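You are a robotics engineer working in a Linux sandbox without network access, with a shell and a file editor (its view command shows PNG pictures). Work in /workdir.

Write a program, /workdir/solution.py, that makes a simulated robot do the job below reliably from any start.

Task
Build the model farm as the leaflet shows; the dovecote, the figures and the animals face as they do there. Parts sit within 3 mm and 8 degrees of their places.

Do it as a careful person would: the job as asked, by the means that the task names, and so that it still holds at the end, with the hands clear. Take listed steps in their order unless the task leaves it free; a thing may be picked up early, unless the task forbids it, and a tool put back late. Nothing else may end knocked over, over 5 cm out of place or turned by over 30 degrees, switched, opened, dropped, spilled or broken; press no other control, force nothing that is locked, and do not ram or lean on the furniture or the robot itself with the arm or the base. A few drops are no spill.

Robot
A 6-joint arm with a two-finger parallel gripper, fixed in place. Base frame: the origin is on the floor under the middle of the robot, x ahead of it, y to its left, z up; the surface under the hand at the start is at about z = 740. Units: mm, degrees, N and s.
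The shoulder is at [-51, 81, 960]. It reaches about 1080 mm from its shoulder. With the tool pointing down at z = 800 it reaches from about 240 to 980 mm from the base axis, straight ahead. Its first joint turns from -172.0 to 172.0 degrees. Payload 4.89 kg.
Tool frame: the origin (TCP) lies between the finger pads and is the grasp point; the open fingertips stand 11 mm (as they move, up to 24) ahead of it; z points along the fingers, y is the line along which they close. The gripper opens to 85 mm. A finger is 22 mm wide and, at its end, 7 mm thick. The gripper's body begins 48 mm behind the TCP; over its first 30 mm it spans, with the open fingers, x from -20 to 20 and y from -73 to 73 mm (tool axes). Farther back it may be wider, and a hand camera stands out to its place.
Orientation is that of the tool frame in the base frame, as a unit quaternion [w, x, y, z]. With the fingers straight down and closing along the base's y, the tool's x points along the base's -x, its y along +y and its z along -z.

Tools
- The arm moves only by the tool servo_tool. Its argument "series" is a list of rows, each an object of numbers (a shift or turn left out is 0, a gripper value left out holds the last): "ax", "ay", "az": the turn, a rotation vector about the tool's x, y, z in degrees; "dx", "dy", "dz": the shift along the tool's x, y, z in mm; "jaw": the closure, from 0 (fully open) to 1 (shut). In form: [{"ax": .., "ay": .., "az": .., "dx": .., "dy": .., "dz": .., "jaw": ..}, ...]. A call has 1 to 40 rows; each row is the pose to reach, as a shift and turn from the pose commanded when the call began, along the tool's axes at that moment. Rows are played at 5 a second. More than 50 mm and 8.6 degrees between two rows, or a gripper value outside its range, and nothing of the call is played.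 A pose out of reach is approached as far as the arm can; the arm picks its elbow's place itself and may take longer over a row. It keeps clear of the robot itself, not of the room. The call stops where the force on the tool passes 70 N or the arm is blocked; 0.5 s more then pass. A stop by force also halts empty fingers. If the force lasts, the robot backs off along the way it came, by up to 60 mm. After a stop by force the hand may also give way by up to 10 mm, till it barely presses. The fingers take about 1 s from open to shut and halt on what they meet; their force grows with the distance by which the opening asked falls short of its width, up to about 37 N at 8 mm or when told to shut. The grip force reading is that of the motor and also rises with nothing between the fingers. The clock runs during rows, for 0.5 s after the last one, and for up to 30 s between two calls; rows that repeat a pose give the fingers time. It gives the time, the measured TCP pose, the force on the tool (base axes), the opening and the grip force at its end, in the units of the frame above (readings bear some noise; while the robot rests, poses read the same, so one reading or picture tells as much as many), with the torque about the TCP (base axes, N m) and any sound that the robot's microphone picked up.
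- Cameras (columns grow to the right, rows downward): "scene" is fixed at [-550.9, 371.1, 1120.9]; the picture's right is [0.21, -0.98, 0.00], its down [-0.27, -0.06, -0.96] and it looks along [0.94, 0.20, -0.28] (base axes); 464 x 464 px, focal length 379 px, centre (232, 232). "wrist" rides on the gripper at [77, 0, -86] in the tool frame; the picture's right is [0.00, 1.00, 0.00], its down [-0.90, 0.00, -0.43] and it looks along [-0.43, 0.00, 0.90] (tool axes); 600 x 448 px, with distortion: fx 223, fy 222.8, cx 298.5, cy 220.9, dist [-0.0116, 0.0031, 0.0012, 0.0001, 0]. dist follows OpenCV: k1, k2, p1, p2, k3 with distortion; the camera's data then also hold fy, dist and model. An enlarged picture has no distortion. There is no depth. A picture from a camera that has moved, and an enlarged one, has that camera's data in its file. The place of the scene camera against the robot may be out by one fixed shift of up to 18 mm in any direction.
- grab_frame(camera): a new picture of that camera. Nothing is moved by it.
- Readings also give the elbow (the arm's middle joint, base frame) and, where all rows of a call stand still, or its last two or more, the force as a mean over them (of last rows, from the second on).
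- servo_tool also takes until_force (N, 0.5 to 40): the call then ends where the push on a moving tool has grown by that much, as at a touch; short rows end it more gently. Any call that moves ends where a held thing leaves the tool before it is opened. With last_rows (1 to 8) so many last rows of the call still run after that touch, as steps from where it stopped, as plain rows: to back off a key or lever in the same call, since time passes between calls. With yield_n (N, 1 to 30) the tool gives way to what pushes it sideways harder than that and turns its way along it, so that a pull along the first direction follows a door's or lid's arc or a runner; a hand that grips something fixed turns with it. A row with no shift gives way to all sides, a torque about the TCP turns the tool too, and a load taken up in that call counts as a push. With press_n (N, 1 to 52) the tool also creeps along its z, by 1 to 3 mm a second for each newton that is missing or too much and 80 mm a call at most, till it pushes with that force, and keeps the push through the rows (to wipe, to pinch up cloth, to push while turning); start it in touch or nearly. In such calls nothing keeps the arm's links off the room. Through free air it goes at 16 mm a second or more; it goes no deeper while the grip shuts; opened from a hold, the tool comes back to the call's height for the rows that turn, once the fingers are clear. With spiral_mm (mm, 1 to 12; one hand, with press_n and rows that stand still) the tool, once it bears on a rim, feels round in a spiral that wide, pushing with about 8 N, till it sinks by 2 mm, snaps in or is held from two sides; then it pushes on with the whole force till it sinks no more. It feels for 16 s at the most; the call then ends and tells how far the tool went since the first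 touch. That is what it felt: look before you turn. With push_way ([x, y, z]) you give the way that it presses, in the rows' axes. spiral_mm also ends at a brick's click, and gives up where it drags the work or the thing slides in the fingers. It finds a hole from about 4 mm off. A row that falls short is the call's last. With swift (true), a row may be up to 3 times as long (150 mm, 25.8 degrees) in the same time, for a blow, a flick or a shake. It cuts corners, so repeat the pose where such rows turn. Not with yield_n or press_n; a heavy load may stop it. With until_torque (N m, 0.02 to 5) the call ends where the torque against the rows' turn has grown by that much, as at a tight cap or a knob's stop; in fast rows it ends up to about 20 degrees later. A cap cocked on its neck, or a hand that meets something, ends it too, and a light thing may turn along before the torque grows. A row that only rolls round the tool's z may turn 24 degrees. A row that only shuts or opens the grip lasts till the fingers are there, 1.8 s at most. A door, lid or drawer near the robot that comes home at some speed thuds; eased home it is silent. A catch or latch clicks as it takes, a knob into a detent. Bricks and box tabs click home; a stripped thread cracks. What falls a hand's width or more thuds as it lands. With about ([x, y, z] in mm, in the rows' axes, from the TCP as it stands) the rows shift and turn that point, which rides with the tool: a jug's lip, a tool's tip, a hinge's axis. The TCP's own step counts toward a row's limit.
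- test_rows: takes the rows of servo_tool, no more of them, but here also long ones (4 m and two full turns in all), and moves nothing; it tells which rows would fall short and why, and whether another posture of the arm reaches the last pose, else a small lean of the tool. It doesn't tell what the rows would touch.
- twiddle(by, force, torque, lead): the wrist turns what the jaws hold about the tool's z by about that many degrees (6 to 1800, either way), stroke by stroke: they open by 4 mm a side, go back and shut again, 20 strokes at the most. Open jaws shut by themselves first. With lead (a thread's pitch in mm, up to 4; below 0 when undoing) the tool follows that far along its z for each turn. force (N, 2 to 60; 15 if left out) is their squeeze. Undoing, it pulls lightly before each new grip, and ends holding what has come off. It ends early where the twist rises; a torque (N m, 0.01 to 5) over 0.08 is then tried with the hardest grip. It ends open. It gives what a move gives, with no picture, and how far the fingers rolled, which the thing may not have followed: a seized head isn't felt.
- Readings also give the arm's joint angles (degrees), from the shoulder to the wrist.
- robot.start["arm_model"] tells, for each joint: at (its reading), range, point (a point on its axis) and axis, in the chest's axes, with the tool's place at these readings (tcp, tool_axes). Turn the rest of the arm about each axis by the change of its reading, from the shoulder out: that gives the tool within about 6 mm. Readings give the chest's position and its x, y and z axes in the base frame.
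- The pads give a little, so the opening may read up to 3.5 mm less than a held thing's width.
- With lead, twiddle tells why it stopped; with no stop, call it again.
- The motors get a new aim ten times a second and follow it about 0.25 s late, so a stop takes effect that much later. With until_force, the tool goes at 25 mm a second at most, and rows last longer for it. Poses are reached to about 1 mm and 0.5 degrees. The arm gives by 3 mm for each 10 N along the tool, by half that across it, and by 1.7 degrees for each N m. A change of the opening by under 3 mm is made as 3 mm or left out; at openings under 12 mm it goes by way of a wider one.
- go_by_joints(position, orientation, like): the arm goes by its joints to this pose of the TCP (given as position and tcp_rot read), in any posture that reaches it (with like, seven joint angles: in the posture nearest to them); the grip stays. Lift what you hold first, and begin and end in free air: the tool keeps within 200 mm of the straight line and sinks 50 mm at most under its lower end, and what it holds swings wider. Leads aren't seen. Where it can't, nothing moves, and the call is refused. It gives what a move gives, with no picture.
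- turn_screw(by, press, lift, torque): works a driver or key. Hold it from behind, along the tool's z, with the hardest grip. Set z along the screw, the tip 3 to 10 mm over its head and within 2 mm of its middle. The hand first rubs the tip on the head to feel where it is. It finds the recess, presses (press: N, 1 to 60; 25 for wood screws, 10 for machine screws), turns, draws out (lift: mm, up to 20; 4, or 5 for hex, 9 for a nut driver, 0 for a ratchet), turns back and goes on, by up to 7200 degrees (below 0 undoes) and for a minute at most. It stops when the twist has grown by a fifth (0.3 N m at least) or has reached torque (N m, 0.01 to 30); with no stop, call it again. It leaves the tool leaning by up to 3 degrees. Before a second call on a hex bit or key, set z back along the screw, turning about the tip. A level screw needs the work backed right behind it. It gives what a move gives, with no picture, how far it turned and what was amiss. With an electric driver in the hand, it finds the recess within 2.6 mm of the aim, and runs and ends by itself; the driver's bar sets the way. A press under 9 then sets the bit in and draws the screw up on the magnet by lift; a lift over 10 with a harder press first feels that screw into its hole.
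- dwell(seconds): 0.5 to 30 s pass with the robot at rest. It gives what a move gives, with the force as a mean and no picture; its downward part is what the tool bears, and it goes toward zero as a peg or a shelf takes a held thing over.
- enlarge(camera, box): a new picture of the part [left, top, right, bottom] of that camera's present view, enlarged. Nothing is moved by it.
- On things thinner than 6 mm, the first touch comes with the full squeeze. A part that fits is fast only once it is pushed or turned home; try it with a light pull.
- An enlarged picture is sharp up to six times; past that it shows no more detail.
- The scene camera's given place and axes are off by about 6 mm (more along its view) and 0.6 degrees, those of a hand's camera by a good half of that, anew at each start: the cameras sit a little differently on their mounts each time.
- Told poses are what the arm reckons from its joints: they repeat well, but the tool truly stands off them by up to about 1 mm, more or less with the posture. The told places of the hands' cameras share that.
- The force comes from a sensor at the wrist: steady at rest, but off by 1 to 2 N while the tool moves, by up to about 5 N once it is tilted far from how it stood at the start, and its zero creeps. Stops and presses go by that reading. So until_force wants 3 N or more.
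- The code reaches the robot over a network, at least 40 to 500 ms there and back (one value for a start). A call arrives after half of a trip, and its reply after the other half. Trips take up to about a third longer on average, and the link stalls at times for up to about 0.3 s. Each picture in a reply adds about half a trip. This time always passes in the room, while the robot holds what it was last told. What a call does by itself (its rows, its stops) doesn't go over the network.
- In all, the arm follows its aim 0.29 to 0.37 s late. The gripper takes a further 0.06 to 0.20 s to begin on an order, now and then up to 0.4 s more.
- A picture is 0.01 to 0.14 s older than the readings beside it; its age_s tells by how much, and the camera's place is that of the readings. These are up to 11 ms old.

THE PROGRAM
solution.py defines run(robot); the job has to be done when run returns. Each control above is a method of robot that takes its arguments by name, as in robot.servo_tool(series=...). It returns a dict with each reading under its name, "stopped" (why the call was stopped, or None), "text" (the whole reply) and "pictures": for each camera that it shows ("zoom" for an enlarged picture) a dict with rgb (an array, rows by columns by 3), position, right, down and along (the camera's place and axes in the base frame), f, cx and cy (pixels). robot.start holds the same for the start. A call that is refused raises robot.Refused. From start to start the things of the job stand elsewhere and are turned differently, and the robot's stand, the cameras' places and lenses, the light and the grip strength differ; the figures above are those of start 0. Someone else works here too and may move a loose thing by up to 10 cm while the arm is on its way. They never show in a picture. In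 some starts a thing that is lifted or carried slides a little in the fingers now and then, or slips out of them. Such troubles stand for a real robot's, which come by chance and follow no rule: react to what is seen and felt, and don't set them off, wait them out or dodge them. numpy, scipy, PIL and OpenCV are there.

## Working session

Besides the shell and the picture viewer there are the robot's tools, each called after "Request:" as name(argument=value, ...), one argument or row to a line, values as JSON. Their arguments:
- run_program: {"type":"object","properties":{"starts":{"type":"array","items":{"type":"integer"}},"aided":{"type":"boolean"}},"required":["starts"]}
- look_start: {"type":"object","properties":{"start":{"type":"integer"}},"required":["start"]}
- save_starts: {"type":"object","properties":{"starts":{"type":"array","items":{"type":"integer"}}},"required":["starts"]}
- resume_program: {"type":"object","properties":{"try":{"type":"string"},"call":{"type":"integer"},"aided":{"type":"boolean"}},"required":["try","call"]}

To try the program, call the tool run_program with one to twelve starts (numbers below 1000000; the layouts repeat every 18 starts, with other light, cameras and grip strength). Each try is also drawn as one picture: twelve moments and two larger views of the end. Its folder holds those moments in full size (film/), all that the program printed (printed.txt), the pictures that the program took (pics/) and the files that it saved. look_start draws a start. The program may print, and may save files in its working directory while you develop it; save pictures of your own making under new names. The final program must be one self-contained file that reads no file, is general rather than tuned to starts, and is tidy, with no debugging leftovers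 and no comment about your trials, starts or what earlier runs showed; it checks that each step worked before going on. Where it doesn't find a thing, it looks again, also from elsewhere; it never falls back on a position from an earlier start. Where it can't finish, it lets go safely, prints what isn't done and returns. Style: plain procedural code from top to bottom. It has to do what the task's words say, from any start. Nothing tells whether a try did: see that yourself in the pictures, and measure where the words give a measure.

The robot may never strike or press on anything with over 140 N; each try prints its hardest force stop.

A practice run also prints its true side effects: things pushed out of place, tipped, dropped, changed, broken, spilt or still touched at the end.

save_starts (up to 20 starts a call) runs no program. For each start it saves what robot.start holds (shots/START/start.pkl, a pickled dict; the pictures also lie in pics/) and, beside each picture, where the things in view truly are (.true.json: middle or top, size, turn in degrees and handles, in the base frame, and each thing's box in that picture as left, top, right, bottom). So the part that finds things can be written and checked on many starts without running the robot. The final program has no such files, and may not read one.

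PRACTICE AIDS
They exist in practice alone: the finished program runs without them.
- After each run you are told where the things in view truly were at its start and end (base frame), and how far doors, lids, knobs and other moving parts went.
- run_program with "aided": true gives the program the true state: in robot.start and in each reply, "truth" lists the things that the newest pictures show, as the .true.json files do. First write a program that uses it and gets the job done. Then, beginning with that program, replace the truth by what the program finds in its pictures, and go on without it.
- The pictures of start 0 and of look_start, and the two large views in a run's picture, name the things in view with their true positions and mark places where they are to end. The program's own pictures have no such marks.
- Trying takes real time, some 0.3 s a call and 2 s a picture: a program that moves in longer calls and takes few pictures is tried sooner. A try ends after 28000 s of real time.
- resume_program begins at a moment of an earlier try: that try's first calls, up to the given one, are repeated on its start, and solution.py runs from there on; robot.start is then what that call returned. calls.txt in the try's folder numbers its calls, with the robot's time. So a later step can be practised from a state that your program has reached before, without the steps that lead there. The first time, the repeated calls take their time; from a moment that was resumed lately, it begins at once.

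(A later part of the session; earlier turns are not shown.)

```bash
cd /workdir; sed -n 1480,1830p solution.py
```

```text
def rest_costs(kind):
    """For each way that the part can rest and each grip: the cost of that grip on open ground."""
    grips = find_grips(kind)
    costs = np.full((len(kind.rests), len(grips.tools)), np.inf)
    for number, down in enumerate(kind.rests):
        tools = rest_pose(kind, down) @ grips.tools
        leans = lean_cost(-tools[:, 2, 2])
        for width in np.unique(grips.widths):
            chosen = np.flatnonzero(np.isfinite(leans) & (grips.widths == width))
            room = (tools[chosen, 2, :3] @ sweep(width, 9).T).min(1) + tools[chosen, 2, 3]
            costs[number, chosen] = np.where(room > 2, leans[chosen] + 7 * np.clip(1 - room / 5, 0, 1), np.inf)
    return costs


def blind(job, tools, spot):
    """For each tool pose: whether something stands between the hand's camera and the spot."""
    eyes = (tools @ job.camera)[:, None, :3, 3]
    line = spot + (eyes - spot) * np.linspace(.1, 1, 25)[:, None]
    return (line[..., 2] < job.heights.take(cells(line))).any(1)


def goal_costs(job, place):
    """For each grip: the cost of setting the part into its place with it, and the part's pose there. The camera should
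    see the place, and not from straight above, where the part hides its own foot."""
    kind, grips = place.kind, find_grips(place.kind)
    goals = place.pose @ np.array(kind.alike)
    mouth = place.pose[:3, 3] + (kind.depth + 5) * Z
    costs = np.array([room_cost(job, tools, grips.widths, {6: 0})[0]
                      + 1.5 * blind(job, raised(tools, kind.depth), mouth)
                      + 4 * (unit((tools @ job.camera)[:, :3, 3] - place.pose[:3, 3])[:, 2] > .97)
                      for tools in goals[:, None] @ grips.tools])
    return costs.min(0), goals[costs.argmin(0)]


def find_plan(job, part, place, aside=False):
    """The cheapest grip for the part as it lies. It leads to the place, or else to a rest from where a better grip
    can be had; for a part that is only to be moved aside, always to a rest. Gives None if there is no way."""
    kind, grips = part.kind, find_grips(part.kind)
    map_heights(job, part)
    direct, goals = goal_costs(job, place)
    resting = rest_costs(kind)
    onward = direct = direct + grips.flaws
    for _ in range(3):
        seconds = resting + onward
        detours = resting + .6 * grips.flaws + seconds.min(1, keepdims=True) + REGRIP
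        rests, onward = np.where(detours.min(0) < direct, detours.argmin(0), -1), np.minimum(detours.min(0), direct)
    if aside:
        rests, onward = detours.argmin(0), detours.min(0)
    tools = part.pose @ grips.tools
    useful = np.flatnonzero(np.isfinite(onward))
    costs, spares = room_cost(job, tools[useful], grips.widths[useful], SPARES)
    costs += onward[useful]
    for failed in part.failed:
        costs += 4 * np.exp(-np.linalg.norm(grips.tools[useful] - failed, axis=(1, 2)) / 8)
    for best in np.argsort(costs)[:40]:
        k = useful[best]
        if np.isfinite(costs[best]):
            second = seconds[rests[k]].argmin()  # second ^ 1 is the same grip with the camera on the other side
            first, *others = ((grips.tools[n], grips.widths[n]) for n in (k, second, second ^ 1))
            goal = goals[k] if rests[k] < 0 else free_spot(job, part, kind.rests[rests[k]], [first], others)
            if goal is not None:
                return SimpleNamespace(number=k, grip=grips.tools[k], width=grips.widths[k], spare=spares[best],
                                       goal=goal, final=rests[k] < 0, cost=costs[best])
    return None


def free_spot(job, part, down, firsts, seconds):
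    """A pose on the bare board with room all round, in which one of the first grips and one of the second can be used.
    A grip is the tool's pose in the part's frame and the width."""
    kind = part.kind
    lying = rest_pose(kind, down)
    spots = np.array([(x, y, 0) for x in range(-375, 376, 25) for y in (-165, -140, -115, -60)])
    poses = np.array([pose(spot) @ turn(Z, yaw) @ lying for spot in spots for yaw in range(0, 360, 30)])
    ring = apply(lying, kind.cloud[::3]) * (1, 1, 0)
    halo = apply(inverse(lying), np.vstack([ring + 12 * way for way in (X, -X, Y, -Y)]))
    poses = poses[(headroom(job.wide[-1:], poses, halo)[0] > -.5) & (headroom([-job.heights], poses, halo)[0] < .5)]
    costs = np.linalg.norm(poses[:, :2, 3], axis=1) / 200
    for grips in (firsts, seconds):
        costs += np.min([room_cost(job, poses @ tool, np.full(len(poses), width), {16: 0})[0]
                         for tool, width in grips], 0)
    return poses[costs.argmin()] if np.isfinite(costs).any() else None


def find_slide(job, part, place):
    """For a part that is hemmed in: a short shift along the ground after which it can be gripped well, or None."""
    kind, start, found = part.kind, part.pose, []
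    if apply(start, kind.corners)[:, 2].min() > PLATE_TOP + 5:
        return None
    map_heights(job, part)
    middle, least = apply(start, kind.centre), min(headroom([job.heights], start[None], kind.cloud)[0, 0], 0) - 2.5
    for length in (10, 25, 50, 90, 140):
        for shift in [apply(turn(Z, heading), length * X) for heading in range(0, 360, 45)]:
            path = np.array([pose(shift * share) @ start for share in np.linspace(0, 1, 8)])
            if headroom([job.heights], path, kind.cloud).min() > least and on_table(middle + shift, 14):
                flat = lower(job, kind, levelled(kind, path[-1])[None])[0]
                part.pose = flat if borne(job, kind, flat) else path[-1]
                plan = find_plan(job, part, place)
                steps = np.abs(job.heights.take(cells(cube(middle + shift, 12))) - job.heights.take(cells(middle)))
                if plan is not None:
                    found.append((plan.cost + length / 10 + steps.mean() + RANDOM.uniform(0, 4), shift))
        if found and length > 10:
            break
    part.pose = start
    return min(found, key=lambda entry: entry[0])[1] if found else None


def on_table(point, margin):
    return all(low + margin < value < high - margin for value, (low, high) in zip(point, TABLE_AREA))


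# ------------------------------------------------------------------------------------------------------------ finding

def lose(part):
    part.last, part.pose = part.last if part.pose is None else part.pose, None


def fit_plate(job, views, shifts):
    """The plate's pose as the views show it, sought from each of the shifts, and the mean share of matched edges."""
    others = [(shape, T, 1.5) for shape, T, _ in obstacles(job)[1:]]
    fits = [fit_pose(job.lawn, pose(shift) @ job.plate, views, others, (6, 4, 2, 1), (3, 3, .05, .01, .01, 1))
            for shift in shifts]
    return max(((T, mean_share(shares)) for T, shares in fits), key=lambda fit: fit[1])


def track_plate(job, views):
    """The plate lies loose. If the views hint that it has been pushed, it is pictured anew from all sides, and all
    that is on it goes along."""
    T, share = fit_plate(job, views, [0 * X])
    if share < .3 or share > .55 and np.abs(apply(T, job.lawn.every) - apply(job.plate, job.lawn.every)).max() > 1.3:
        T, share = fit_plate(job, plate_views(job), cube(0 * X, (5, 5, 0))[::2].tolist() + [0 * X])
        if share > .6:
            for thing in [part for part in (sitter(job, place) for place in job.places) if part] + job.places:
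                thing.pose = T @ inverse(job.plate) @ thing.pose
            job.plate = T


def refit(job, part, views, reaches, slack):
    """Fits a part's pose anew. Gives the share of matched edges, the pose and how many views showed it."""
    others = obstacles(job, part)
    fits = [fit_pose(part.kind.shape, part.pose @ T, views, others, reaches, slack) for T in part.kind.play]
    T, shares = fits[np.argmax([mean_share(shares, 0) + .04 * (k == 0) for k, (_, shares) in enumerate(fits)])]
    return mean_share(shares, 0), true_facing(part.kind, T, views, others), np.isfinite(shares).sum()


def review(job, views):
    """Checks each known part that two or more of the views show, from the last step back; one that is not where it
    was counts as lost. The barn's roof in its place vouches for the parts that it covers."""
    track_plate(job, views)
    for part in [part for part in job.parts[::-1] if part.pose is not None]:
        share, T, count = refit(job, part, views_of(part.kind, part.pose, views), (1.5, 1, .8), (1, 1, .3, .7, .7, 2))
        if count > 1 and (share < .45 or distance(part.kind, part.pose, T) > 3):
            lose(part)
        elif part.kind.build is barn_roof and any(part is sitter(job, place) for place in job.places):
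            break


def survey(job, azimuths, rows):
    """Pictures the table in rows of tiles from several sides and finds all parts. Gives the views."""
    tiles = [(x, y, 15) for x in (-420, -140, 140, 420) for y in rows[::1 if x in (-420, 140) else -1]]
    views = []
    map_heights(job)
    for azimuth in azimuths:
        tiles.reverse()
        for tile in tiles:
            views += look(job, np.array(tile), (140, 95, 20), azimuth, 33, 380)
    review(job, views)
    find_parts(job, views, (TABLE_AREA[0], (rows[0] - 94, rows[-1] + 110)))
    return views


def look_around(job, spot, radius, least=.68):
    """Pictures the surroundings of a spot from four sides and finds the parts there anew."""
    views = []
    map_heights(job)
    for azimuth, slant in ((-150, 35), (-30, 35), (90, 20), (-90, 42)):
        views += look(job, np.r_[spot[:2], 20], (radius + 30, radius + 30, 20), azimuth, slant, 230 + radius)
    review(job, views)
    region = [np.clip((middle - radius, middle + radius), *span) for middle, span in zip(spot, TABLE_AREA)]
    find_parts(job, views, region, least)


def make_sure(job, part):
    """Follows up a hint of a part, if there is one. Tells whether the part's pose is known then."""
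    if part.hint is not None:
        lose(part)
        look_around(job, apply(part.hint, part.kind.centre), 70)
        part.hint = None
    return part.pose is not None


def recover(job, part):
    """Tells whether a part's pose is known or can be found. It is sought where it was and all over the table, then
    again with the gap by the leaflet, and at last where it was with less rigour."""
    spot = None if part.last is None else apply(part.last, part.kind.centre)
    for radius, azimuths, rows in ((130, (-115, -15, 150), (-160, 25)), (190, (-165, -65, 40), (-160, 10, 180))):
        if not make_sure(job, part) and len(rows) > 2:
            close_in(job)
        if part.pose is None and spot is not None:
            look_around(job, spot, radius)
        if not make_sure(job, part):
            survey(job, azimuths, rows)
    if not make_sure(job, part) and spot is not None:
        look_around(job, spot, 60, .45)
        part.hint = None
    return part.pose is not None


# ----------------------------------------------------------------------------------------------------------- handling

FAR = 16  # a part that has moved farther than this in the fingers is put down and gripped anew
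HOPS = np.array(sorted(itertools.product(range(-2, 3), range(-2, 3), [0]), key=np.linalg.norm)[:13])


def picture_of(job, kind, T, margin):
    points = apply(T, kind.corners)
    return snap(job, np.vstack([points + margin * way for way in (X, -X, Y, -Y)]))


def still_there(job, part, view, least, slack):
    """Checks that at least such a share of a part's edges shows where it should, and that it faces as was thought.
    Corrects its pose."""
    share, T, _ = refit(job, part, [view], (2.5, 1.5, 1, .7), slack)
    if share < least or np.linalg.norm(apply(T, part.kind.centre) - apply(part.pose, part.kind.centre)) > 6:
        lose(part)
        return False
    turned, part.pose = angle(T[:3, 0], part.pose[:3, 0]) > 45, T
    return not turned


def let_go(job, gap):
    """Opens the fingers and draws the hand back till it is clear of everything."""
    set_jaw(job, gap)
    map_heights(job)
    back = job.tool @ pose(-45 * Z)
    clear = clear_of_all(job, back, 85)
    move(job, glide(job, job.tool, back, 9) + glide(job, back, clear, 20) + [clear] * 2)


def release(job, part, gap):
    part.last = job.tool @ job.held
    let_go(job, min(gap, 85))


def hover(job, tool, gap):
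    """Travels to a pose a little way back from this one, with the fingers so far open. Tells whether it got there."""
    map_heights(job)
    return travel(job, clear_of_all(job, tool @ pose(-45 * Z), gap), gap)


def grasp(job, tool, deeper=0):
    """Goes in to a pose, and so much deeper if there is room, and shuts the fingers. Tells whether it got there."""
    back, near, end = (tool @ pose(depth * Z) for depth in (-45, -4, deeper))
    if move(job, glide(job, job.tool, back, 5) + glide(job, back, near, 5) + [near], until_force=5):
        move(job, glide(job, job.tool, end, 1) + [end] * 2, until_force=5)
    there = (inverse(tool) @ job.tool)[2, 3] > -1.5
    if there:
        set_jaw(job, 0)
    return there


def pick_up(job, part, plan, tries):
    """Grips a part and lifts it, if it is still where it was seen, and tells whether it did. job.held is then its pose
    in the tool's frame."""
    gap = min(plan.width + plan.spare, 85)
    if not hover(job, part.pose @ plan.grip, gap):
        part.failed.append(plan.grip)
        return False
    view = picture_of(job, part.kind, part.pose, 12)
    if not still_there(job, part, view, max(.35, .68 - .08 * tries), (1.5, 1.5, .1, .1, .1, 2)):
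        return False
    tool = part.pose @ plan.grip
    by_rods = plan.width < 8 or part.kind.build is canopy and 28 < plan.width < 36
    there = grasp(job, tool, 2.5 if by_rods else 0)
    if not there or not -6 < job.gap - plan.width < 3.5 or job.gap < 2:
        part.failed.append(plan.grip)
        let_go(job, gap)
        lose(part)
        return False
    off = inverse(job.tool) @ tool
    job.held = pose(off[:3, 3] * (1, 0, 1)) @ turn(Y, turn_vector(off)[1]) @ inverse(plan.grip)
    job.burden, job.hold = part.kind, job.gap
    lose(part)
    map_heights(job)
    move(job, [raised(job.tool, height) for height in (2, 5, 9, 14, 20, 20)])
    return True


def slide(job, part, shift):
    """Presses on a part with the shut fingertips and draws it along the ground."""
    points = apply(part.pose, part.kind.body.skin.at)
    middle = apply(part.pose, part.kind.centre)
    top = np.r_[middle[:2], points[np.linalg.norm((points - middle)[:, :2], axis=1) < 8, 2].max()]
    tools = np.array([pose(top + Z * 11 * np.sin(np.radians(abs(lean)))) @ turn(Z, yaw) @ turn(Y, 180 + lean)
                      @ pose(-finger_tip(0) * Z) for yaw in range(0, 360, 15) for lean in (0, -15, 15, -30, 30)])
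    costs = sum(room_cost(job, pose(step + 3 * Z) @ tools, np.zeros(len(tools), int), {0: 0})[0]
                for step in (0 * X, shift))
    tool, shares = tools[costs.argmin()], np.r_[0, np.linspace(0, 1, min(5 + int(np.linalg.norm(shift) / 2), 34)), 1]
    part.pose = pose(shift) @ part.pose
    lose(part)
    if np.isfinite(costs).any() and travel(job, clear_of_all(job, raised(tool, 25), job.gap), 0):
        if go(job, raised(tool, 5), stride=5, until_force=4) and feel(job, -Z, [.7] * 14, 3):
            move(job, [pose(shift * share) @ job.tool for share in shares], press_n=5, push_way=downwards(job))
        go(job, raised(job.tool, 50), stride=10)


def downwards(job):
    return (-Z @ job.aim[:3, :3]).round(4).tolist()


def sinking(job):
    """The way in which a part slides between the pads, in the tool's frame."""
    return unit(np.multiply(downwards(job), (1, 0, 1)))


def pad_widths(job, poses, count):
    """How wide the held part is between the pads in each of these poses, going by so many points of its surface."""
    x, y, z = spread(poses, job.burden.body.skin.at[:count]).T
    padded = (np.abs(x) < 11) & (np.abs(z - finger_tip(job.gap) + PAD / 2) < PAD / 2)
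    return np.where(padded, y, -99).max(0) - np.where(padded, y, 99).min(0)


def holding(job):
    """Tells whether the part is still between the fingers. If they have closed further, they get time to shut; a part
    that stops them has slid to where it is that much thinner."""
    if job.gap < job.hold - 1.5:
        set_jaw(job, 0)
        drops = np.arange(0, 60, 2)
        poses = np.array([pose(drop * sinking(job)) for drop in drops]) @ job.held
        widths = pad_widths(job, poses, 5000)
        job.held = poses[np.argmin(np.abs(widths[0] - widths - job.hold + job.gap) + .08 * drops)]
        job.hold = job.gap
    return job.gap > 1.5


def height_over(job, held, goal):
    return (job.tool @ held - goal)[2, 3]


def fit_held(job, kind, held, view, give=1.):
    """Fits a held part's pose in the tool's frame to a view. Gives a merit and the pose. The merit is the share of
    matched edges; where few edges show, it stays near the middle."""
    twist = 1.5 if kind.build in (finial, cypress, *FIGURES) else .7
    rock = 3 if kind.build is sheep or kind.build is canopy and 18 < job.gap < 26 else .7  # narrow or rounded flanks
    T, shares = fit_pose(kind.true, job.tool @ held, [view], obstacles(job), (1.5 * give, 1.5, 1, .7, .5),
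                         (give, .6, .5 * give ** 2, rock, 2 * give, twist), job.tool)
    count = len(outline(kind.true, T, view, obstacles(job) + view.hand)[0])
    return (np.nan_to_num(shares[0]) * count + .6 * 20) / (count + 20), inverse(job.tool) @ T


def far_slips(job, kind, view):
```

```bash
cd /workdir; sed -n 1830,2140p solution.py
```

```text
def far_slips(job, kind, view):
    """Of all poses to which the held part may have slid and swung between the pads, the few that suit a view best."""
    shifts = np.array([pose((x, 0, z)) for x in range(-24, 25, 3) for z in range(-12, 58, 3)])
    poses = np.vstack([shifts @ turn(Y, swing) @ job.held for swing in range(-48, 49, 6)])
    poses = poses[np.abs(pad_widths(job, poses, 600) - job.gap) < 3]
    prepare(job, [view], [])
    return distinct(kind, poses, WEIGHTS @ likeness(job, kind, job.tool @ poses, [view], 80, 3))


def see_held(job, kind, view, gauged):
    """How the held part sits in the hand, as a view shows it: a merit and the pose.

    As a rule it sits as it did, but it may have slid and swung. If its height has just been gauged, after it failed
    to go in, then a swing or a shift to the side is likely.
    """
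    fits = [fit_held(job, kind, job.held, view)]
    if gauged or fits[0][0] < .8:
        shifts = np.outer((0, -3, 3), np.cross(Y, sinking(job))) if gauged else np.outer((0, 4, 8), sinking(job))
        guesses = [pose(shift) @ turn(Y, swing) @ job.held for shift in shifts for swing in (0, -7, 7)]
        fits += [fit_held(job, kind, guess, view, 1.6) for guess in guesses + far_slips(job, kind, view)]
    doubts = [(.06 if gauged and abs(height_over(job, T, job.tool @ job.held)) < 2.5 else .16)
              + .15 * (distance(kind, job.held, T) > FAR) + (merit < .68) for merit, T in fits[1:]]
    best = np.argmax([merit - doubt for (merit, _), doubt in zip(fits, [0] + doubts)])
    return fits[best]


def see_seat(job, place, T, view):
    """The share of a place's edges that a view shows, and by how much the place lies off its expected pose. T is the
    pose of the part that is to go there."""
    others = [(part.kind.shape, part.pose, 1.5) for part in job.parts
              if part.pose is not None and part.kind.build not in place.bearers] + [(place.kind.shape, T, .6)]
    U, shares = fit_pose(place.seat, job.plate, [view], others, (3, 2, 1.3, .8, .5),
                         (1.2, 1.2, .15, .01, .01, .7 if place.bearers else .1), raised(place.pose, place.kind.depth))
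    seat = U @ inverse(job.plate) if shares[0] > .5 else np.eye(4)
    return shares[0], seat


def carry(job, kind, goal, gauged=False):
    """Takes the held part over its goal, so high that it hits nothing if it slides down in the fingers, and looks at
    it there. Tells whether it got there and sits about as it did."""
    before = job.held
    if not holding(job) or distance(kind, before, job.held) > FAR:
        return False
    load = apply(job.held, kind.cloud)
    load = np.vstack([load, load + Z * max(finger_tip(job.gap) - load[:, 2].min() - 10, 0)])
    tool = goal @ inverse(job.held)
    tool = raised(tool, 18 - headroom(job.wide[-1:], tool[None], np.vstack([hand(round(job.gap)).cloud, load]))[0, 0])
    if not (any(holding(job) and travel(job, tool, load=load) for _ in range(3)) and holding(job)):
        return False
    merit, job.held = see_held(job, kind, picture_of(job, kind, job.tool @ job.held, 20), gauged)
    return merit > .35 and distance(kind, before, job.held) < FAR


def spare_spot(job, part):
    """A pose on open ground in which the held part can be left with the least turning, or None."""
    grips = [(inverse(job.held), round(job.gap))]
    rests = sorted(part.kind.rests, key=lambda down: -down @ job.held[2, :3])
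    spots = (free_spot(job, part, down, grips, grips) for down in rests)
    return next((spot for spot in spots if spot is not None), None)


def put_down(job, part, goal):
    """Lowers the held part to a pose on open ground. If none is given, or the part has slid too far for it, it goes to
    a spare spot."""
    for _ in range(3):
        goal = spare_spot(job, part) if goal is None and holding(job) else goal
        if goal is not None and carry(job, part.kind, goal):
            target = raised(goal, 9) @ inverse(job.held)
            if move(job, glide(job, job.tool, target, 4) + [target], until_force=4):
                feel(job, -Z, [.7] * 28 + [2] * 30, 3)
            part.pose = raised(job.tool @ job.held, -height_over(job, job.held, goal))
            return
        goal = None
    if holding(job):
        feel(job, -Z, [2] * 150, 3)


def touch_down(job, goal, depth):
    """Lowers the held part towards its goal till it meets something, slowly at the socket's rim and floor."""
    seat, height = goal @ inverse(job.held), height_over(job, job.held, goal)
    over = raised(seat, height)
    move(job, glide(job, job.tool, over, 2)[:-1] + [over] * 2)
    heights = np.r_[height:depth + 2.5:-1.3, depth + 2.5:depth - 2:-.6, depth - 2.5:1.5:-1, 1.5:-5:-.6]
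    if move(job, [raised(seat, level) for level in heights[heights < height]], until_force=4):
        feel(job, -Z, [.8] * 15)


def lift_off(job, height):
    move(job, [raised(job.aim, rise) for rise in np.linspace(1, height, 4)])


def line_up(job, place, goal):
    """Lowers the held part till it is just over its place, and looks at both. Gives the goal as it is seen there, or
    None if the place is not as it should be."""
    kind = place.kind
    over = raised(goal, kind.depth + 9) @ inverse(job.held)
    move(job, glide(job, job.tool, over, 4) + [over] * 2, until_force=4)
    if blind(job, job.tool[None], goal[:3, 3] + (kind.depth + 9) * Z)[0] or not holding(job):
        return goal
    view = picture_of(job, kind, job.tool @ job.held, 26)
    job.held = fit_held(job, kind, job.held, view)[1]
    share, seat = see_seat(job, place, job.tool @ job.held, view)
    return None if share < .5 and place.tries < 3 else seat @ goal


def insert(job, depth, felt, goal, firm, attempt):
    """Leads the held part from just over its goal into it. Tells whether it went in, both by its pose in the hand as
    it is seen and as it was felt.

    The first two attempts go straight in, and in the second a firm grip feels round in a spiral; later ones try spot
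    after spot.
    """
    for number, shift in enumerate(HOPS[:1 if attempt < 2 else None]):
        if number:
            lift_off(job, depth + 4.5 - min(height_over(job, job.held, goal), depth))
        if holding(job):
            touch_down(job, pose(shift @ job.farm[:3, :3]) @ goal, depth)
        left = height_over(job, job.held, goal)
        if holding(job) and 1.5 < left < (depth + 9 if firm and attempt < 2 else depth - 4):
            spiral = {"spiral_mm": 2.5} if attempt == 1 and left > depth - 4 else {}
            move(job, [job.aim] * 5, press_n=8, push_way=downwards(job), **spiral)
        left = max(height_over(job, job.held, goal), height_over(job, felt, goal))
        if not holding(job) or left < depth / 2 - .5:
            return holding(job) and left > -5
    return False


def gauge(job, goal, depth):
    """Touches the rim beside a socket with the held part, to feel how far this has sunk in the fingers. Tells whether
    the rim is about where it should be."""
    lift_off(job, depth + 5 - min(height_over(job, job.held, goal), 0))
    goals = np.array([pose(apply(turn(Z, heading), 4.5 * X)) @ goal for heading in (45, 135, 225, 315)])
    costs = room_cost(job, raised(goals, depth) @ inverse(job.held), np.full(4, round(job.gap)), {0: 0})[0]
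    touch_down(job, goals[costs.argmin()], depth)
    early = height_over(job, job.held, goal) - depth
    if 1.2 < early < FAR:
        job.held = pose(sinking(job) * early / (sinking(job) @ downwards(job))) @ job.held
    return -5 < early < FAR


def set_in(job, place, plan):
    """Carries the held part to its place and sets it in. Gives its pose there, or None if it did not go in."""
    kind = place.kind
    for attempt in range(4):
        felt = job.held
        goal = line_up(job, place, plan.goal) if carry(job, kind, plan.goal, attempt % 2) else None
        if goal is None or insert(job, kind.depth, felt, goal, kind.grips.flaws[plan.number] < 5, attempt):
            return goal
        job.held = felt
        if attempt == 3 or not holding(job) or not gauge(job, goal, kind.depth):
            return None


def check_place(job, part):
    """Looks whether the plate has moved and whether a part that was just let go of stands in its place."""
    lawn = cube((*part.pose[:2, 3] * .6, 10), (110, 80, 10))
    view = snap(job, np.vstack([apply(part.pose, part.kind.corners), lawn]))
    track_plate(job, [view])
    still_there(job, part, view, .6, (1, 1, .5, .5, .5, 2))


def straighten(job, part, place):
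    """Stands the canopy upright if it leans in its holes, by a pinch across its eaves. Its feet then stand off to the
    other side, so the pinch aims beyond the middle, and farther each time that it leans the same way. The fingers
    open only a little, so that it comes to rest between them."""
    grips, sides = part.kind.grips, []
    while len(sides) < 5 and part is sitter(job, place) and angle(part.pose[:3, 2], Z) > 3:
        sides.append(np.sign(part.pose[1, 2]))
        map_heights(job, part)
        costs = room_cost(job, place.pose @ grips.tools, grips.widths, {16: 0})[0] + grips.flaws
        costs[(np.abs(grips.tools[:, 1, 1]) < .99) | (grips.widths < 20)] = np.inf
        tool = place.pose @ pose(-sides[-1] * (.2 + .4 * sides.count(sides[-1])) * Y) @ grips.tools[costs.argmin()]
        if np.isfinite(costs).any() and hover(job, tool, grips.widths[costs.argmin()] + 18):
            view = picture_of(job, part.kind, place.pose, 24)
            grasp(job, see_seat(job, place, part.pose, view)[1] @ tool)
            let_go(job, job.gap + 3.5)
            part.pose = place.pose
            check_place(job, part)


def carry_out(job, part, place, plan):
    """Takes a part to a rest or into its place, as planned."""
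    if not pick_up(job, part, plan, place.tries):
        return
    if not plan.final:
        put_down(job, part, plan.goal)
        release(job, part, plan.width + 12)
        return
    part.pose = set_in(job, place, plan)
    if part.pose is None:
        part.failed.append(plan.grip)
        put_down(job, part, None)
        release(job, part, plan.width + 12)
        for spot in (apply(part.last, part.kind.centre), 0 * X):
            look_around(job, spot, 140)
        return
    release(job, part, plan.width + 6)
    check_place(job, part)
    if part.kind.build is canopy:
        straighten(job, part, place)


def empty_places(job):
    return [place for place in job.places if sitter(job, place) is None]


def loose_parts(job):
    seated = [sitter(job, place) for place in job.places]
    return [part for part in job.parts if all(part is not other for other in seated)]


def on_plate(job, part):
    points = apply(inverse(job.plate) @ part.pose, part.kind.cloud)
    return (np.abs(points[:, :2] - (-5, 0)) < (147, 80)).all(1).any()


def blocks(part, place):
    return gaps(place.kind.body, apply(inverse(place.pose) @ part.pose, part.kind.cloud)).min() < 0


def shift_one(job, parts, place):
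    """Moves one of the parts towards the place that is due, or aside if it belongs elsewhere. If none can be gripped,
    one is slid to where it can. Tells whether there was a way."""
    homes = [next(home for home in empty_places(job) if home.kind is part.kind) for part in parts]
    plans = [(find_plan(job, part, home, home is not place), part) for part, home in zip(parts, homes)]
    plans = [(plan, part) for plan, part in plans if plan is not None]
    if plans:
        plan, part = min(plans, key=lambda entry: entry[0].cost)
        carry_out(job, part, place, plan)
        return True
    for part, home in zip(parts, homes):
        shift = find_slide(job, part, home)
        if shift is not None:
            slide(job, part, shift)
            return True
    return False


def fill(job, place):
    """Makes one move towards filling a place. Whatever has fallen on the plate is taken off it first."""
    for part in loose_parts(job):
        if (part.kind is place.kind or part.pose is not None and on_plate(job, part)) and not recover(job, part):
            place.tries += 3
    known = [part for part in loose_parts(job) if part.pose is not None]
    fallen, due = [part for part in known if on_plate(job, part)], [part for part in known if part.kind is place.kind]
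    free = not any(blocks(part, place) for part in fallen)
    if not (sitter(job, place) or shift_one(job, fallen, place) or free and shift_one(job, due, place)):
        place.tries += 2
        close_in(job)
        for part in due:
            lose(part)


# --------------------------------------------------------------------------------------------------------------- job

TRIES = 11  # for each place


def begin(robot):
    """The state of the job. Until the plate is found, the farm's frame is the base frame."""
    start = robot.start
    job = SimpleNamespace(robot=robot, farm=np.eye(4), mount=np.zeros(7), lens=make_view(start["pictures"]["wrist"]),
                          furniture=solid(furniture()), burden=None, held=None, hold=0, stand=None,
                          shoulder=np.add(start["chest position"], start["arm_model"]["point"][0]))
    read(job, start)
    job.aim, job.camera = job.tool, inverse(job.told) @ job.lens.told
    set_leaflet(job, pose((152, 132, TABLE)), 575)  # all the room that it may take
    lawn = model(plate(), area=1e4)
    job.lawn, job.plate = trimmed(lawn, lawn.rim.at[:, 2] > PLATE_TOP - 1), np.eye(4)
    job.parts, job.places = make_parts(job.lawn)
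    seams = model([(WOOD, points) for _, points in furniture() + plate()[1:]], area=1e5).rim.at
    job.seams = seams[(seams[:, 2] > TABLE - 1) & (seams[:, 1] < 200)]
    return job


def finished(job):
    """Tells whether all places are filled, or the one that is due has had all its tries."""
    return all(place.tries > TRIES for place in empty_places(job)[:1])


def fill_places(job):
    """Fills the places in the leaflet's order, as long as there is hope."""
    while not finished(job):
        place = empty_places(job)[0]
        place.tries += 1
        fill(job, place)


def run(robot):
    job = begin(robot)
    if not calibrate(job):
        print("Not done: the base plate was not found.")
        return
    job.stand = find_leaflet(survey(job, (-140, -40, 90), (-160, 25)))
    for part in job.parts:
        recover(job, part)
    for _ in range(3):
        fill_places(job)
        look_around(job, np.zeros(2), 140)
        if finished(job):
            break
    missing = [place.kind.name for place in empty_places(job)]
    print("Not done: " + ", ".join(missing) if missing else "The farm is built.")
```

Request:
run_program(
  starts=[8101,8104,8106,8110,8113,8116],
)

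```text
start 8101: the program ran to its end; ended at 1073 s after 447 calls; force stops 0; side effects: none; picture: runs/047_start8101/film.png
truly, at the start (base frame, mm): long barn wall middle [460.0, 721.0, 789.0], turned -45.0 degrees; short barn wall middle [378.0, 803.0, 789.0], turned -45.0 degrees; short barn wall middle [274.0, 738.0, 789.0], turned -27.0 degrees; barn post middle [375.0, 707.0, 788.0], turned -45.0 degrees; barn post middle [410.0, 672.0, 788.0], turned -45.0 degrees; clay donkey middle [451.0, 631.0, 780.0], turned -45.0 degrees; barn beam middle [420.0, 352.0, 758.0], turned -48.0 degrees; barn roof middle [330.0, 572.0, 779.0], turned 68.0 degrees; dovecote foot middle [799.0, 361.0, 782.0], turned -45.0 degrees; dovecote loft middle [677.0, 230.0, 777.0], turned 132.0 degrees; dovecote roof middle [656.0, 126.0, 775.0], turned -2.0 degrees; brass finial middle [503.0, 339.0, 773.0], turned -53.0 degrees; model cypress middle [919.0, 262.0, 807.0], turned -45.0 degrees; model cypress middle [870.0, 212.0, 807.0], turned -45.0 degrees; model well middle [856.0, 304.0, 768.0], turned -45.0 degrees; well canopy middle [726.0, 34.0, 763.0], turned -25.0 degrees
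truly, at the end (base frame, mm): long barn wall middle [594.0, 573.0, 799.0], turned -45.0 degrees; short barn wall middle [613.0, 509.0, 799.0], turned 135.0 degrees; short barn wall middle [530.0, 592.0, 799.0], turned -45.0 degrees; barn post middle [500.0, 563.0, 798.0], turned 45.0 degrees; barn post middle [584.0, 479.0, 798.0], turned -135.0 degrees; clay donkey middle [564.0, 539.0, 790.0], turned -45.0 degrees; barn beam middle [542.0, 521.0, 831.0], turned -45.0 degrees; barn roof middle [569.0, 548.0, 857.0], turned -45.0 degrees; dovecote foot middle [686.0, 445.0, 792.0], turned -45.0 degrees; dovecote loft middle [686.0, 445.0, 839.0], turned -45.0 degrees; dovecote roof middle [686.0, 446.0, 879.0], turned 135.0 degrees; brass finial middle [686.0, 445.0, 912.0], turned -16.0 degrees; model cypress middle [730.0, 415.0, 817.0], turned 45.0 degrees; model cypress middle [660.0, 495.0, 817.0], turned -135.0 degrees; model well middle [599.0, 401.0, 778.0], turned -44.0 degrees; well canopy middle [599.0, 401.0, 808.0], turned 135.0 degrees
The farm is built.

start 8104: the program ran to its end; ended at 1042 s after 439 calls; force stops 0; side effects: none; picture: runs/047_start8104/film.png
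truly, at the start (base frame, mm): long barn wall middle [353.0, 686.0, 789.0], turned -45.0 degrees; short barn wall middle [223.0, 841.0, 746.0], turned 135.0 degrees; short barn wall middle [113.0, 723.0, 746.0], turned 81.0 degrees; barn post middle [269.0, 672.0, 788.0], turned -45.0 degrees; barn post middle [304.0, 636.0, 788.0], turned -45.0 degrees; clay donkey middle [345.0, 596.0, 780.0], turned -45.0 degrees; barn beam middle [293.0, 349.0, 758.0], turned 113.0 degrees; barn roof middle [220.0, 563.0, 779.0], turned -78.0 degrees; dovecote foot middle [693.0, 325.0, 782.0], turned -45.0 degrees; dovecote loft middle [527.0, 187.0, 777.0], turned -45.0 degrees; dovecote roof middle [583.0, 124.0, 775.0], turned -45.0 degrees; brass finial middle [414.0, 349.0, 773.0], turned 14.0 degrees; model cypress middle [813.0, 226.0, 807.0], turned -45.0 degrees; model cypress middle [764.0, 177.0, 807.0], turned -45.0 degrees; model well middle [749.0, 269.0, 768.0], turned -45.0 degrees; well canopy middle [657.0, 17.0, 759.0], turned -83.0 degrees
truly, at the end (base frame, mm): long barn wall middle [487.0, 538.0, 799.0], turned -45.0 degrees; short barn wall middle [508.0, 473.0, 799.0], turned -45.0 degrees; short barn wall middle [425.0, 557.0, 799.0], turned 135.0 degrees; barn post middle [478.0, 444.0, 798.0], turned -45.0 degrees; barn post middle [394.0, 527.0, 798.0], turned 45.0 degrees; clay donkey middle [458.0, 504.0, 790.0], turned -45.0 degrees; barn beam middle [436.0, 486.0, 831.0], turned -45.0 degrees; barn roof middle [463.0, 513.0, 857.0], turned 135.0 degrees; dovecote foot middle [579.0, 410.0, 792.0], turned -45.0 degrees; dovecote loft middle [579.0, 410.0, 839.0], turned -45.0 degrees; dovecote roof middle [580.0, 410.0, 879.0], turned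 45.0 degrees; brass finial middle [580.0, 409.0, 912.0], turned -57.0 degrees; model cypress middle [554.0, 460.0, 817.0], turned -43.0 degrees; model cypress middle [624.0, 380.0, 817.0], turned -135.0 degrees; model well middle [493.0, 366.0, 778.0], turned -45.0 degrees; well canopy middle [493.0, 365.0, 808.0], turned 135.0 degrees
The farm is built.

start 8106: the program ran to its end; ended at 1114 s after 493 calls; force stops 0; side effects: none; picture: runs/047_start8106/film.png
truly, at the start (base frame, mm): long barn wall middle [389.0, 721.0, 789.0], turned -45.0 degrees; short barn wall middle [283.0, 824.0, 789.0], turned -51.0 degrees; short barn wall middle [255.0, 750.0, 789.0], turned -45.0 degrees; barn post middle [304.0, 707.0, 788.0], turned -45.0 degrees; barn post middle [339.0, 672.0, 788.0], turned -45.0 degrees; clay donkey middle [272.0, 497.0, 780.0], turned -125.0 degrees; barn beam middle [424.0, 310.0, 758.0], turned 112.0 degrees; barn roof middle [201.0, 621.0, 779.0], turned 73.0 degrees; dovecote foot middle [728.0, 361.0, 782.0], turned -45.0 degrees; dovecote loft middle [562.0, 223.0, 777.0], turned -45.0 degrees; dovecote roof middle [619.0, 159.0, 775.0], turned -45.0 degrees; brass finial middle [457.0, 366.0, 773.0], turned -147.0 degrees; model cypress middle [849.0, 262.0, 807.0], turned -45.0 degrees; model cypress middle [799.0, 212.0, 807.0], turned -45.0 degrees; model well middle [785.0, 304.0, 768.0], turned -45.0 degrees; well canopy middle [622.0, 56.0, 754.0], turned -151.0 degrees
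truly, at the end (base frame, mm): short barn wall middle [544.0, 508.0, 799.0], turned -45.0 degrees; barn post middle [514.0, 478.0, 798.0], turned -45.0 degrees; barn post middle [431.0, 562.0, 798.0], turned 45.0 degrees; clay donkey middle [494.0, 538.0, 790.0], turned -45.0 degrees; barn beam middle [472.0, 521.0, 831.0], turned 135.0 degrees; barn roof middle [499.0, 547.0, 857.0], turned -45.0 degrees; dovecote foot middle [615.0, 445.0, 792.0], turned -45.0 degrees; dovecote loft middle [615.0, 445.0, 839.0], turned -45.0 degrees; dovecote roof middle [615.0, 445.0, 879.0], turned -135.0 degrees; brass finial middle [615.0, 446.0, 912.0], turned -9.0 degrees; model cypress middle [660.0, 415.0, 817.0], turned 44.0 degrees; model cypress middle [590.0, 495.0, 817.0], turned -135.0 degrees; model well middle [528.0, 400.0, 778.0], turned -45.0 degrees; well canopy middle [528.0, 400.0, 808.0], turned 135.0 degrees; clay shepherd middle [396.0, 518.0, 796.0], turned -45.0 degrees; clay lavender seller middle [476.0, 439.0, 796.0], turned -47.0 degrees
The farm is built.

start 8110: the program ran to its end; ended at 952 s after 412 calls; force stops 0; side effects: none; picture: runs/047_start8110/film.png
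truly, at the start (base frame, mm): long barn wall middle [283.0, 615.0, 789.0], turned -45.0 degrees; short barn wall middle [202.0, 697.0, 789.0], turned -45.0 degrees; short barn wall middle [103.0, 606.0, 789.0], turned -60.0 degrees; barn post middle [198.0, 601.0, 788.0], turned -45.0 degrees; barn post middle [233.0, 566.0, 788.0], turned -45.0 degrees; clay donkey middle [274.0, 525.0, 780.0], turned -45.0 degrees; barn beam middle [312.0, 185.0, 758.0], turned 128.0 degrees; barn roof middle [127.0, 443.0, 779.0], turned -102.0 degrees; dovecote foot middle [622.0, 255.0, 782.0], turned -45.0 degrees; dovecote loft middle [456.0, 117.0, 777.0], turned -45.0 degrees; dovecote roof middle [513.0, 53.0, 775.0], turned -45.0 degrees; brass finial middle [360.0, 257.0, 773.0], turned -73.0 degrees; model cypress middle [742.0, 156.0, 807.0], turned -45.0 degrees; model cypress middle [693.0, 106.0, 807.0], turned -45.0 degrees; model well middle [679.0, 198.0, 768.0], turned -45.0 degrees; well canopy middle [625.0, -120.0, 747.0], turned 40.0 degrees
truly, at the end (base frame, mm): long barn wall middle [417.0, 467.0, 799.0], turned -45.0 degrees; short barn wall middle [436.0, 403.0, 799.0], turned 135.0 degrees; short barn wall middle [353.0, 486.0, 799.0], turned 135.0 degrees; barn post middle [324.0, 456.0, 798.0], turned -135.0 degrees; barn post middle [407.0, 373.0, 798.0], turned -135.0 degrees; clay donkey middle [387.0, 433.0, 790.0], turned -45.0 degrees; barn beam middle [365.0, 415.0, 831.0], turned -45.0 degrees; barn roof middle [392.0, 441.0, 857.0], turned 135.0 degrees; dovecote foot middle [509.0, 339.0, 792.0], turned -45.0 degrees; dovecote loft middle [509.0, 339.0, 839.0], turned -45.0 degrees; dovecote roof middle [509.0, 340.0, 879.0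], turned -45.0 degrees; brass finial middle [509.0, 340.0, 912.0], turned -133.0 degrees; model cypress middle [553.0, 309.0, 817.0], turned 45.0 degrees; model cypress middle [484.0, 389.0, 817.0], turned -134.0 degrees; model well middle [422.0, 295.0, 778.0], turned -45.0 degrees; well canopy middle [422.0, 295.0, 808.0], turned -45.0 degrees
The farm is built.

start 8113: the program ran to its end; ended at 1041 s after 420 calls; force stops 0; side effects: none; picture: runs/047_start8113/film.png
truly, at the start (base frame, mm): long barn wall middle [389.0, 721.0, 789.0], turned -45.0 degrees; short barn wall middle [252.0, 656.0, 789.0], turned -45.0 degrees; short barn wall middle [173.0, 711.0, 789.0], turned -96.0 degrees; barn post middle [304.0, 707.0, 788.0], turned -45.0 degrees; barn post middle [339.0, 672.0, 788.0], turned -45.0 degrees; clay donkey middle [318.0, 520.0, 780.0], turned 43.0 degrees; barn beam middle [416.0, 320.0, 758.0], turned 128.0 degrees; barn roof middle [187.0, 564.0, 779.0], turned -50.0 degrees; dovecote foot middle [728.0, 361.0, 782.0], turned -45.0 degrees; dovecote loft middle [562.0, 223.0, 777.0], turned -45.0 degrees; dovecote roof middle [619.0, 159.0, 775.0], turned -45.0 degrees; brass finial middle [279.0, 438.0, 773.0], turned -121.0 degrees; model cypress middle [848.0, 262.0, 807.0], turned -45.0 degrees; model cypress middle [799.0, 212.0, 807.0], turned -45.0 degrees; model well middle [785.0, 304.0, 768.0], turned -45.0 degrees; well canopy middle [676.0, 45.0, 758.0], turned -101.0 degrees
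truly, at the end (base frame, mm): long barn wall middle [523.0, 573.0, 799.0], turned -45.0 degrees; short barn wall middle [543.0, 509.0, 799.0], turned -45.0 degrees; short barn wall middle [459.0, 592.0, 799.0], turned 135.0 degrees; barn post middle [429.0, 563.0, 798.0], turned -135.0 degrees; barn post middle [513.0, 479.0, 798.0], turned -45.0 degrees; clay donkey middle [493.0, 539.0, 790.0], turned -45.0 degrees; barn beam middle [470.0, 521.0, 831.0], turned -45.0 degrees; barn roof middle [498.0, 548.0, 857.0], turned -45.0 degrees; dovecote foot middle [615.0, 446.0, 792.0], turned -45.0 degrees; dovecote loft middle [616.0, 446.0, 839.0], turned -45.0 degrees; dovecote roof middle [616.0, 446.0, 879.0], turned -135.0 degrees; brass finial middle [616.0, 446.0, 912.0], turned 71.0 degrees; model cypress middle [590.0, 495.0, 817.0], turned -136.0 degrees; model cypress middle [659.0, 416.0, 817.0], turned -135.0 degrees; model well middle [528.0, 401.0, 778.0], turned -45.0 degrees; well canopy middle [528.0, 401.0, 808.0], turned 135.0 degrees
The farm is built.

start 8116: the program ran to its end; ended at 1102 s after 477 calls; force stops 0; side effects: none; picture: runs/047_start8116/film.png
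truly, at the start (base frame, mm): long barn wall middle [283.0, 615.0, 789.0], turned -45.0 degrees; short barn wall middle [201.0, 697.0, 789.0], turned -45.0 degrees; short barn wall middle [78.0, 613.0, 789.0], turned -125.0 degrees; barn post middle [198.0, 601.0, 788.0], turned -45.0 degrees; barn post middle [233.0, 566.0, 788.0], turned -45.0 degrees; clay donkey middle [274.0, 525.0, 780.0], turned -45.0 degrees; barn beam middle [166.0, 281.0, 746.0], turned 137.0 degrees; barn roof middle [179.0, 468.0, 779.0], turned -148.0 degrees; dovecote foot middle [622.0, 255.0, 782.0], turned -45.0 degrees; dovecote loft middle [456.0, 117.0, 777.0], turned -45.0 degrees; dovecote roof middle [513.0, 53.0, 775.0], turned -45.0 degrees; brass finial middle [361.0, 232.0, 773.0], turned 150.0 degrees; model cypress middle [742.0, 156.0, 807.0], turned -45.0 degrees; model cypress middle [693.0, 106.0, 807.0], turned -45.0 degrees; model well middle [679.0, 198.0, 768.0], turned -45.0 degrees; well canopy middle [562.0, -77.0, 763.0], turned -19.0 degrees
truly, at the end (base frame, mm): long barn wall middle [417.0, 466.0, 799.0], turned -45.0 degrees; short barn wall middle [437.0, 403.0, 799.0], turned 135.0 degrees; short barn wall middle [353.0, 486.0, 799.0], turned -45.0 degrees; barn post middle [323.0, 457.0, 798.0], turned -136.0 degrees; barn post middle [407.0, 373.0, 798.0], turned 45.0 degrees; clay donkey middle [386.0, 433.0, 790.0], turned -45.0 degrees; barn beam middle [365.0, 414.0, 831.0], turned 135.0 degrees; barn roof middle [393.0, 442.0, 857.0], turned -45.0 degrees; dovecote foot middle [509.0, 339.0, 792.0], turned -45.0 degrees; dovecote loft middle [509.0, 339.0, 839.0], turned -45.0 degrees; dovecote roof middle [509.0, 339.0, 879.0],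 turned 135.0 degrees; brass finial middle [509.0, 339.0, 912.0], turned -85.0 degrees; model cypress middle [553.0, 310.0, 817.0], turned 46.0 degrees; model cypress middle [483.0, 389.0, 817.0], turned -135.0 degrees; model well middle [422.0, 295.0, 778.0], turned -45.0 degrees; well canopy middle [422.0, 295.0, 808.0], turned 135.0 degrees
The farm is built.
```

```bash
cd /workdir/dev; python ends.py m1.png ../runs/047_*; python seq.py ../runs/047_*; cat ends.py; cat seq.py
```

```text
../runs/047_start8101/pics/499_zoom.png (447, 600, 3)
../runs/047_start8104/pics/491_zoom.png (447, 600, 3)
../runs/047_start8106/pics/546_zoom.png (447, 600, 3)
../runs/047_start8110/pics/459_zoom.png (447, 600, 3)
../runs/047_start8113/pics/472_zoom.png (447, 600, 3)
../runs/047_start8116/pics/532_zoom.png (447, 600, 3)
8101 [(4, '12.3', 46), (198, '459.9', 7), (436, '1056.6', 5)] 0
8104 [(4, '12.3', 38), (428, '1026.9', 5)] 0
8106 [(4, '11.9', 42), (260, '582.8', 7), (472, '1082.3', 10)] 0
8110 [(4, '10.9', 34), (173, '398.4', 7), (401, '937.6', 5)] 0
8113 [(4, '12.2', 38), (240, '584.2', 7), (409, '1023.4', 5)] 0
8116 [(4, '11.3', 42), (431, '1013.5', 7), (456, '1067.5', 10)] 0
# last front view of each run, turned upright and cropped to the plate
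import sys,glob,json,numpy as np,cv2
from PIL import Image
out=[]
for d in sys.argv[2:]:
    f=sorted(glob.glob(d+'/pics/*_zoom.png'),key=lambda s:int(s.split('/')[-1].split('_')[0]))[-1]
    im=np.array(Image.open(f).convert('RGB')); j=json.load(open(f[:-4]+'.json'))
    r,dn=np.array(j['right']),np.array(j['down'])
    ang=np.degrees(np.arctan2(r[2],-dn[2])); u=np.array([1,-1,0]); ang=np.degrees(np.arctan2(dn@u,r@u))
    h,w=im.shape[:2]; s=900/w
    M=cv2.getRotationMatrix2D((w/2,h/2),ang,s); M[:,2]+=(360-w/2,235-h/2)
    o=cv2.warpAffine(im,M,(720,420),flags=cv2.INTER_CUBIC)
    cv2.putText(o,d.split('start')[-1],(5,25),0,.9,(255,255,0),2); out.append(o); print(f,im.shape)
while len(out)%2: out.append(0*out[0])
Image.fromarray(np.vstack([np.hstack(out[i:i+2]) for i in range(0,len(out),2)])).save(sys.argv[1])
# runs of pictures taken from high up (looks) after the first survey, per run
import sys,re
for d in sys.argv[1:]:
    rows=[l.split() for l in open(d+'/calls.txt')]
    s=''.join('E' if r[3]=='enlarge' else 'D' if r[3]=='dwell' else '.' for r in rows)
    print(d.split('start')[-1],[(m.start(),rows[m.start()][1],m.group().count('E')) for m in re.finditer(r'(?:\.{1,2}E){4,}',s)], s.count('D'))
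```

View /workdir/dev/m1.png

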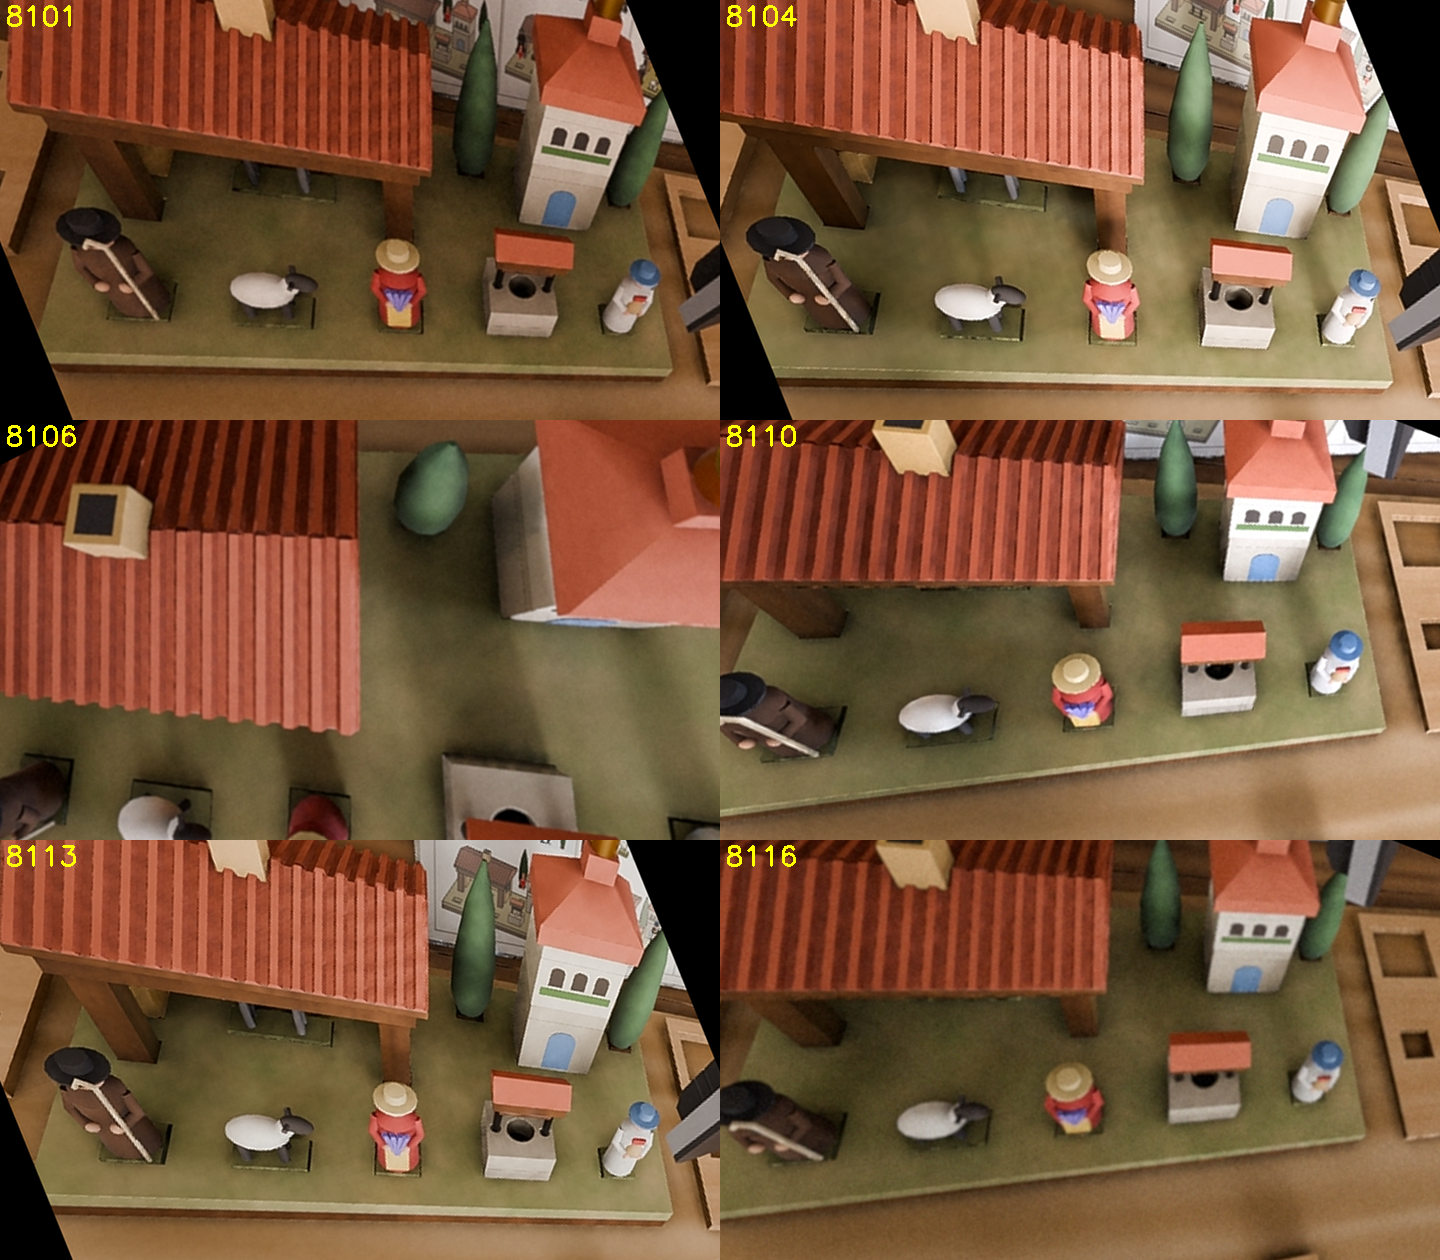

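```bash
cd /workdir/dev; cat around.py; ls ../runs/047_start8106/pics | tail -24; cat ../runs/047_start8106/printed.txt; head -5 ../runs/047_start8106/calls.txt; python - <<'E'
import glob,numpy as np,cv2
from PIL import Image
fs=sorted(glob.glob('../runs/047_start8106/pics/*_zoom.png'),key=lambda s:int(s.split('/')[-1].split('_')[0]))[-9:]
ims=[cv2.resize(np.array(Image.open(f).convert('RGB')),(600,447)) for f in fs]
Image.fromarray(np.vstack([np.hstack(ims[i:i+3]) for i in (0,3,6)])).save('m2.png')
E
```

```text
# pictures around a call: around.py OUT RUN:CALL ...
import sys,glob,numpy as np,cv2
from PIL import Image
out=[]
for a in sys.argv[2:]:
    d,c=a.split(':'); d=[x for x in sorted(glob.glob('../runs/*start'+d)) if glob.glob(x+'/pics/*_zoom.png')][-1]
    rows=[l.split() for l in open(d+'/calls.txt')]
    k=sum(r[3]=='enlarge' for r in rows[:int(c)])
    fs=sorted(glob.glob(d+'/pics/*_zoom.png'),key=lambda s:int(s.split('/')[-1].split('_')[0]))
    es=[r for r in rows if r[3]=='enlarge']
    for i in range(k-1,k+9):
        o=cv2.resize(np.array(Image.open(fs[min(i,len(fs)-1)]).convert('RGB')),(320,240),interpolation=cv2.INTER_AREA)
        cv2.putText(o,d[-4:]+' c'+es[min(i,len(es)-1)][0],(5,18),0,.55,(255,255,0),2); out.append(o)
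Image.fromarray(np.vstack([np.hstack(out[i:i+5]) for i in range(0,len(out),5)])).save(sys.argv[1])
520_zoom.json
520_zoom.png
522_zoom.json
522_zoom.png
528_zoom.json
528_zoom.png
530_zoom.json
530_zoom.png
532_zoom.json
532_zoom.png
534_zoom.json
534_zoom.png
536_zoom.json
536_zoom.png
538_zoom.json
538_zoom.png
540_zoom.json
540_zoom.png
542_zoom.json
542_zoom.png
544_zoom.json
544_zoom.png
546_zoom.json
546_zoom.png
The farm is built.
1 5.2 s servo_tool
2 7.9 s servo_tool
3 8.0 s enlarge
4 8.9 s enlarge
5 11.9 s servo_tool
```

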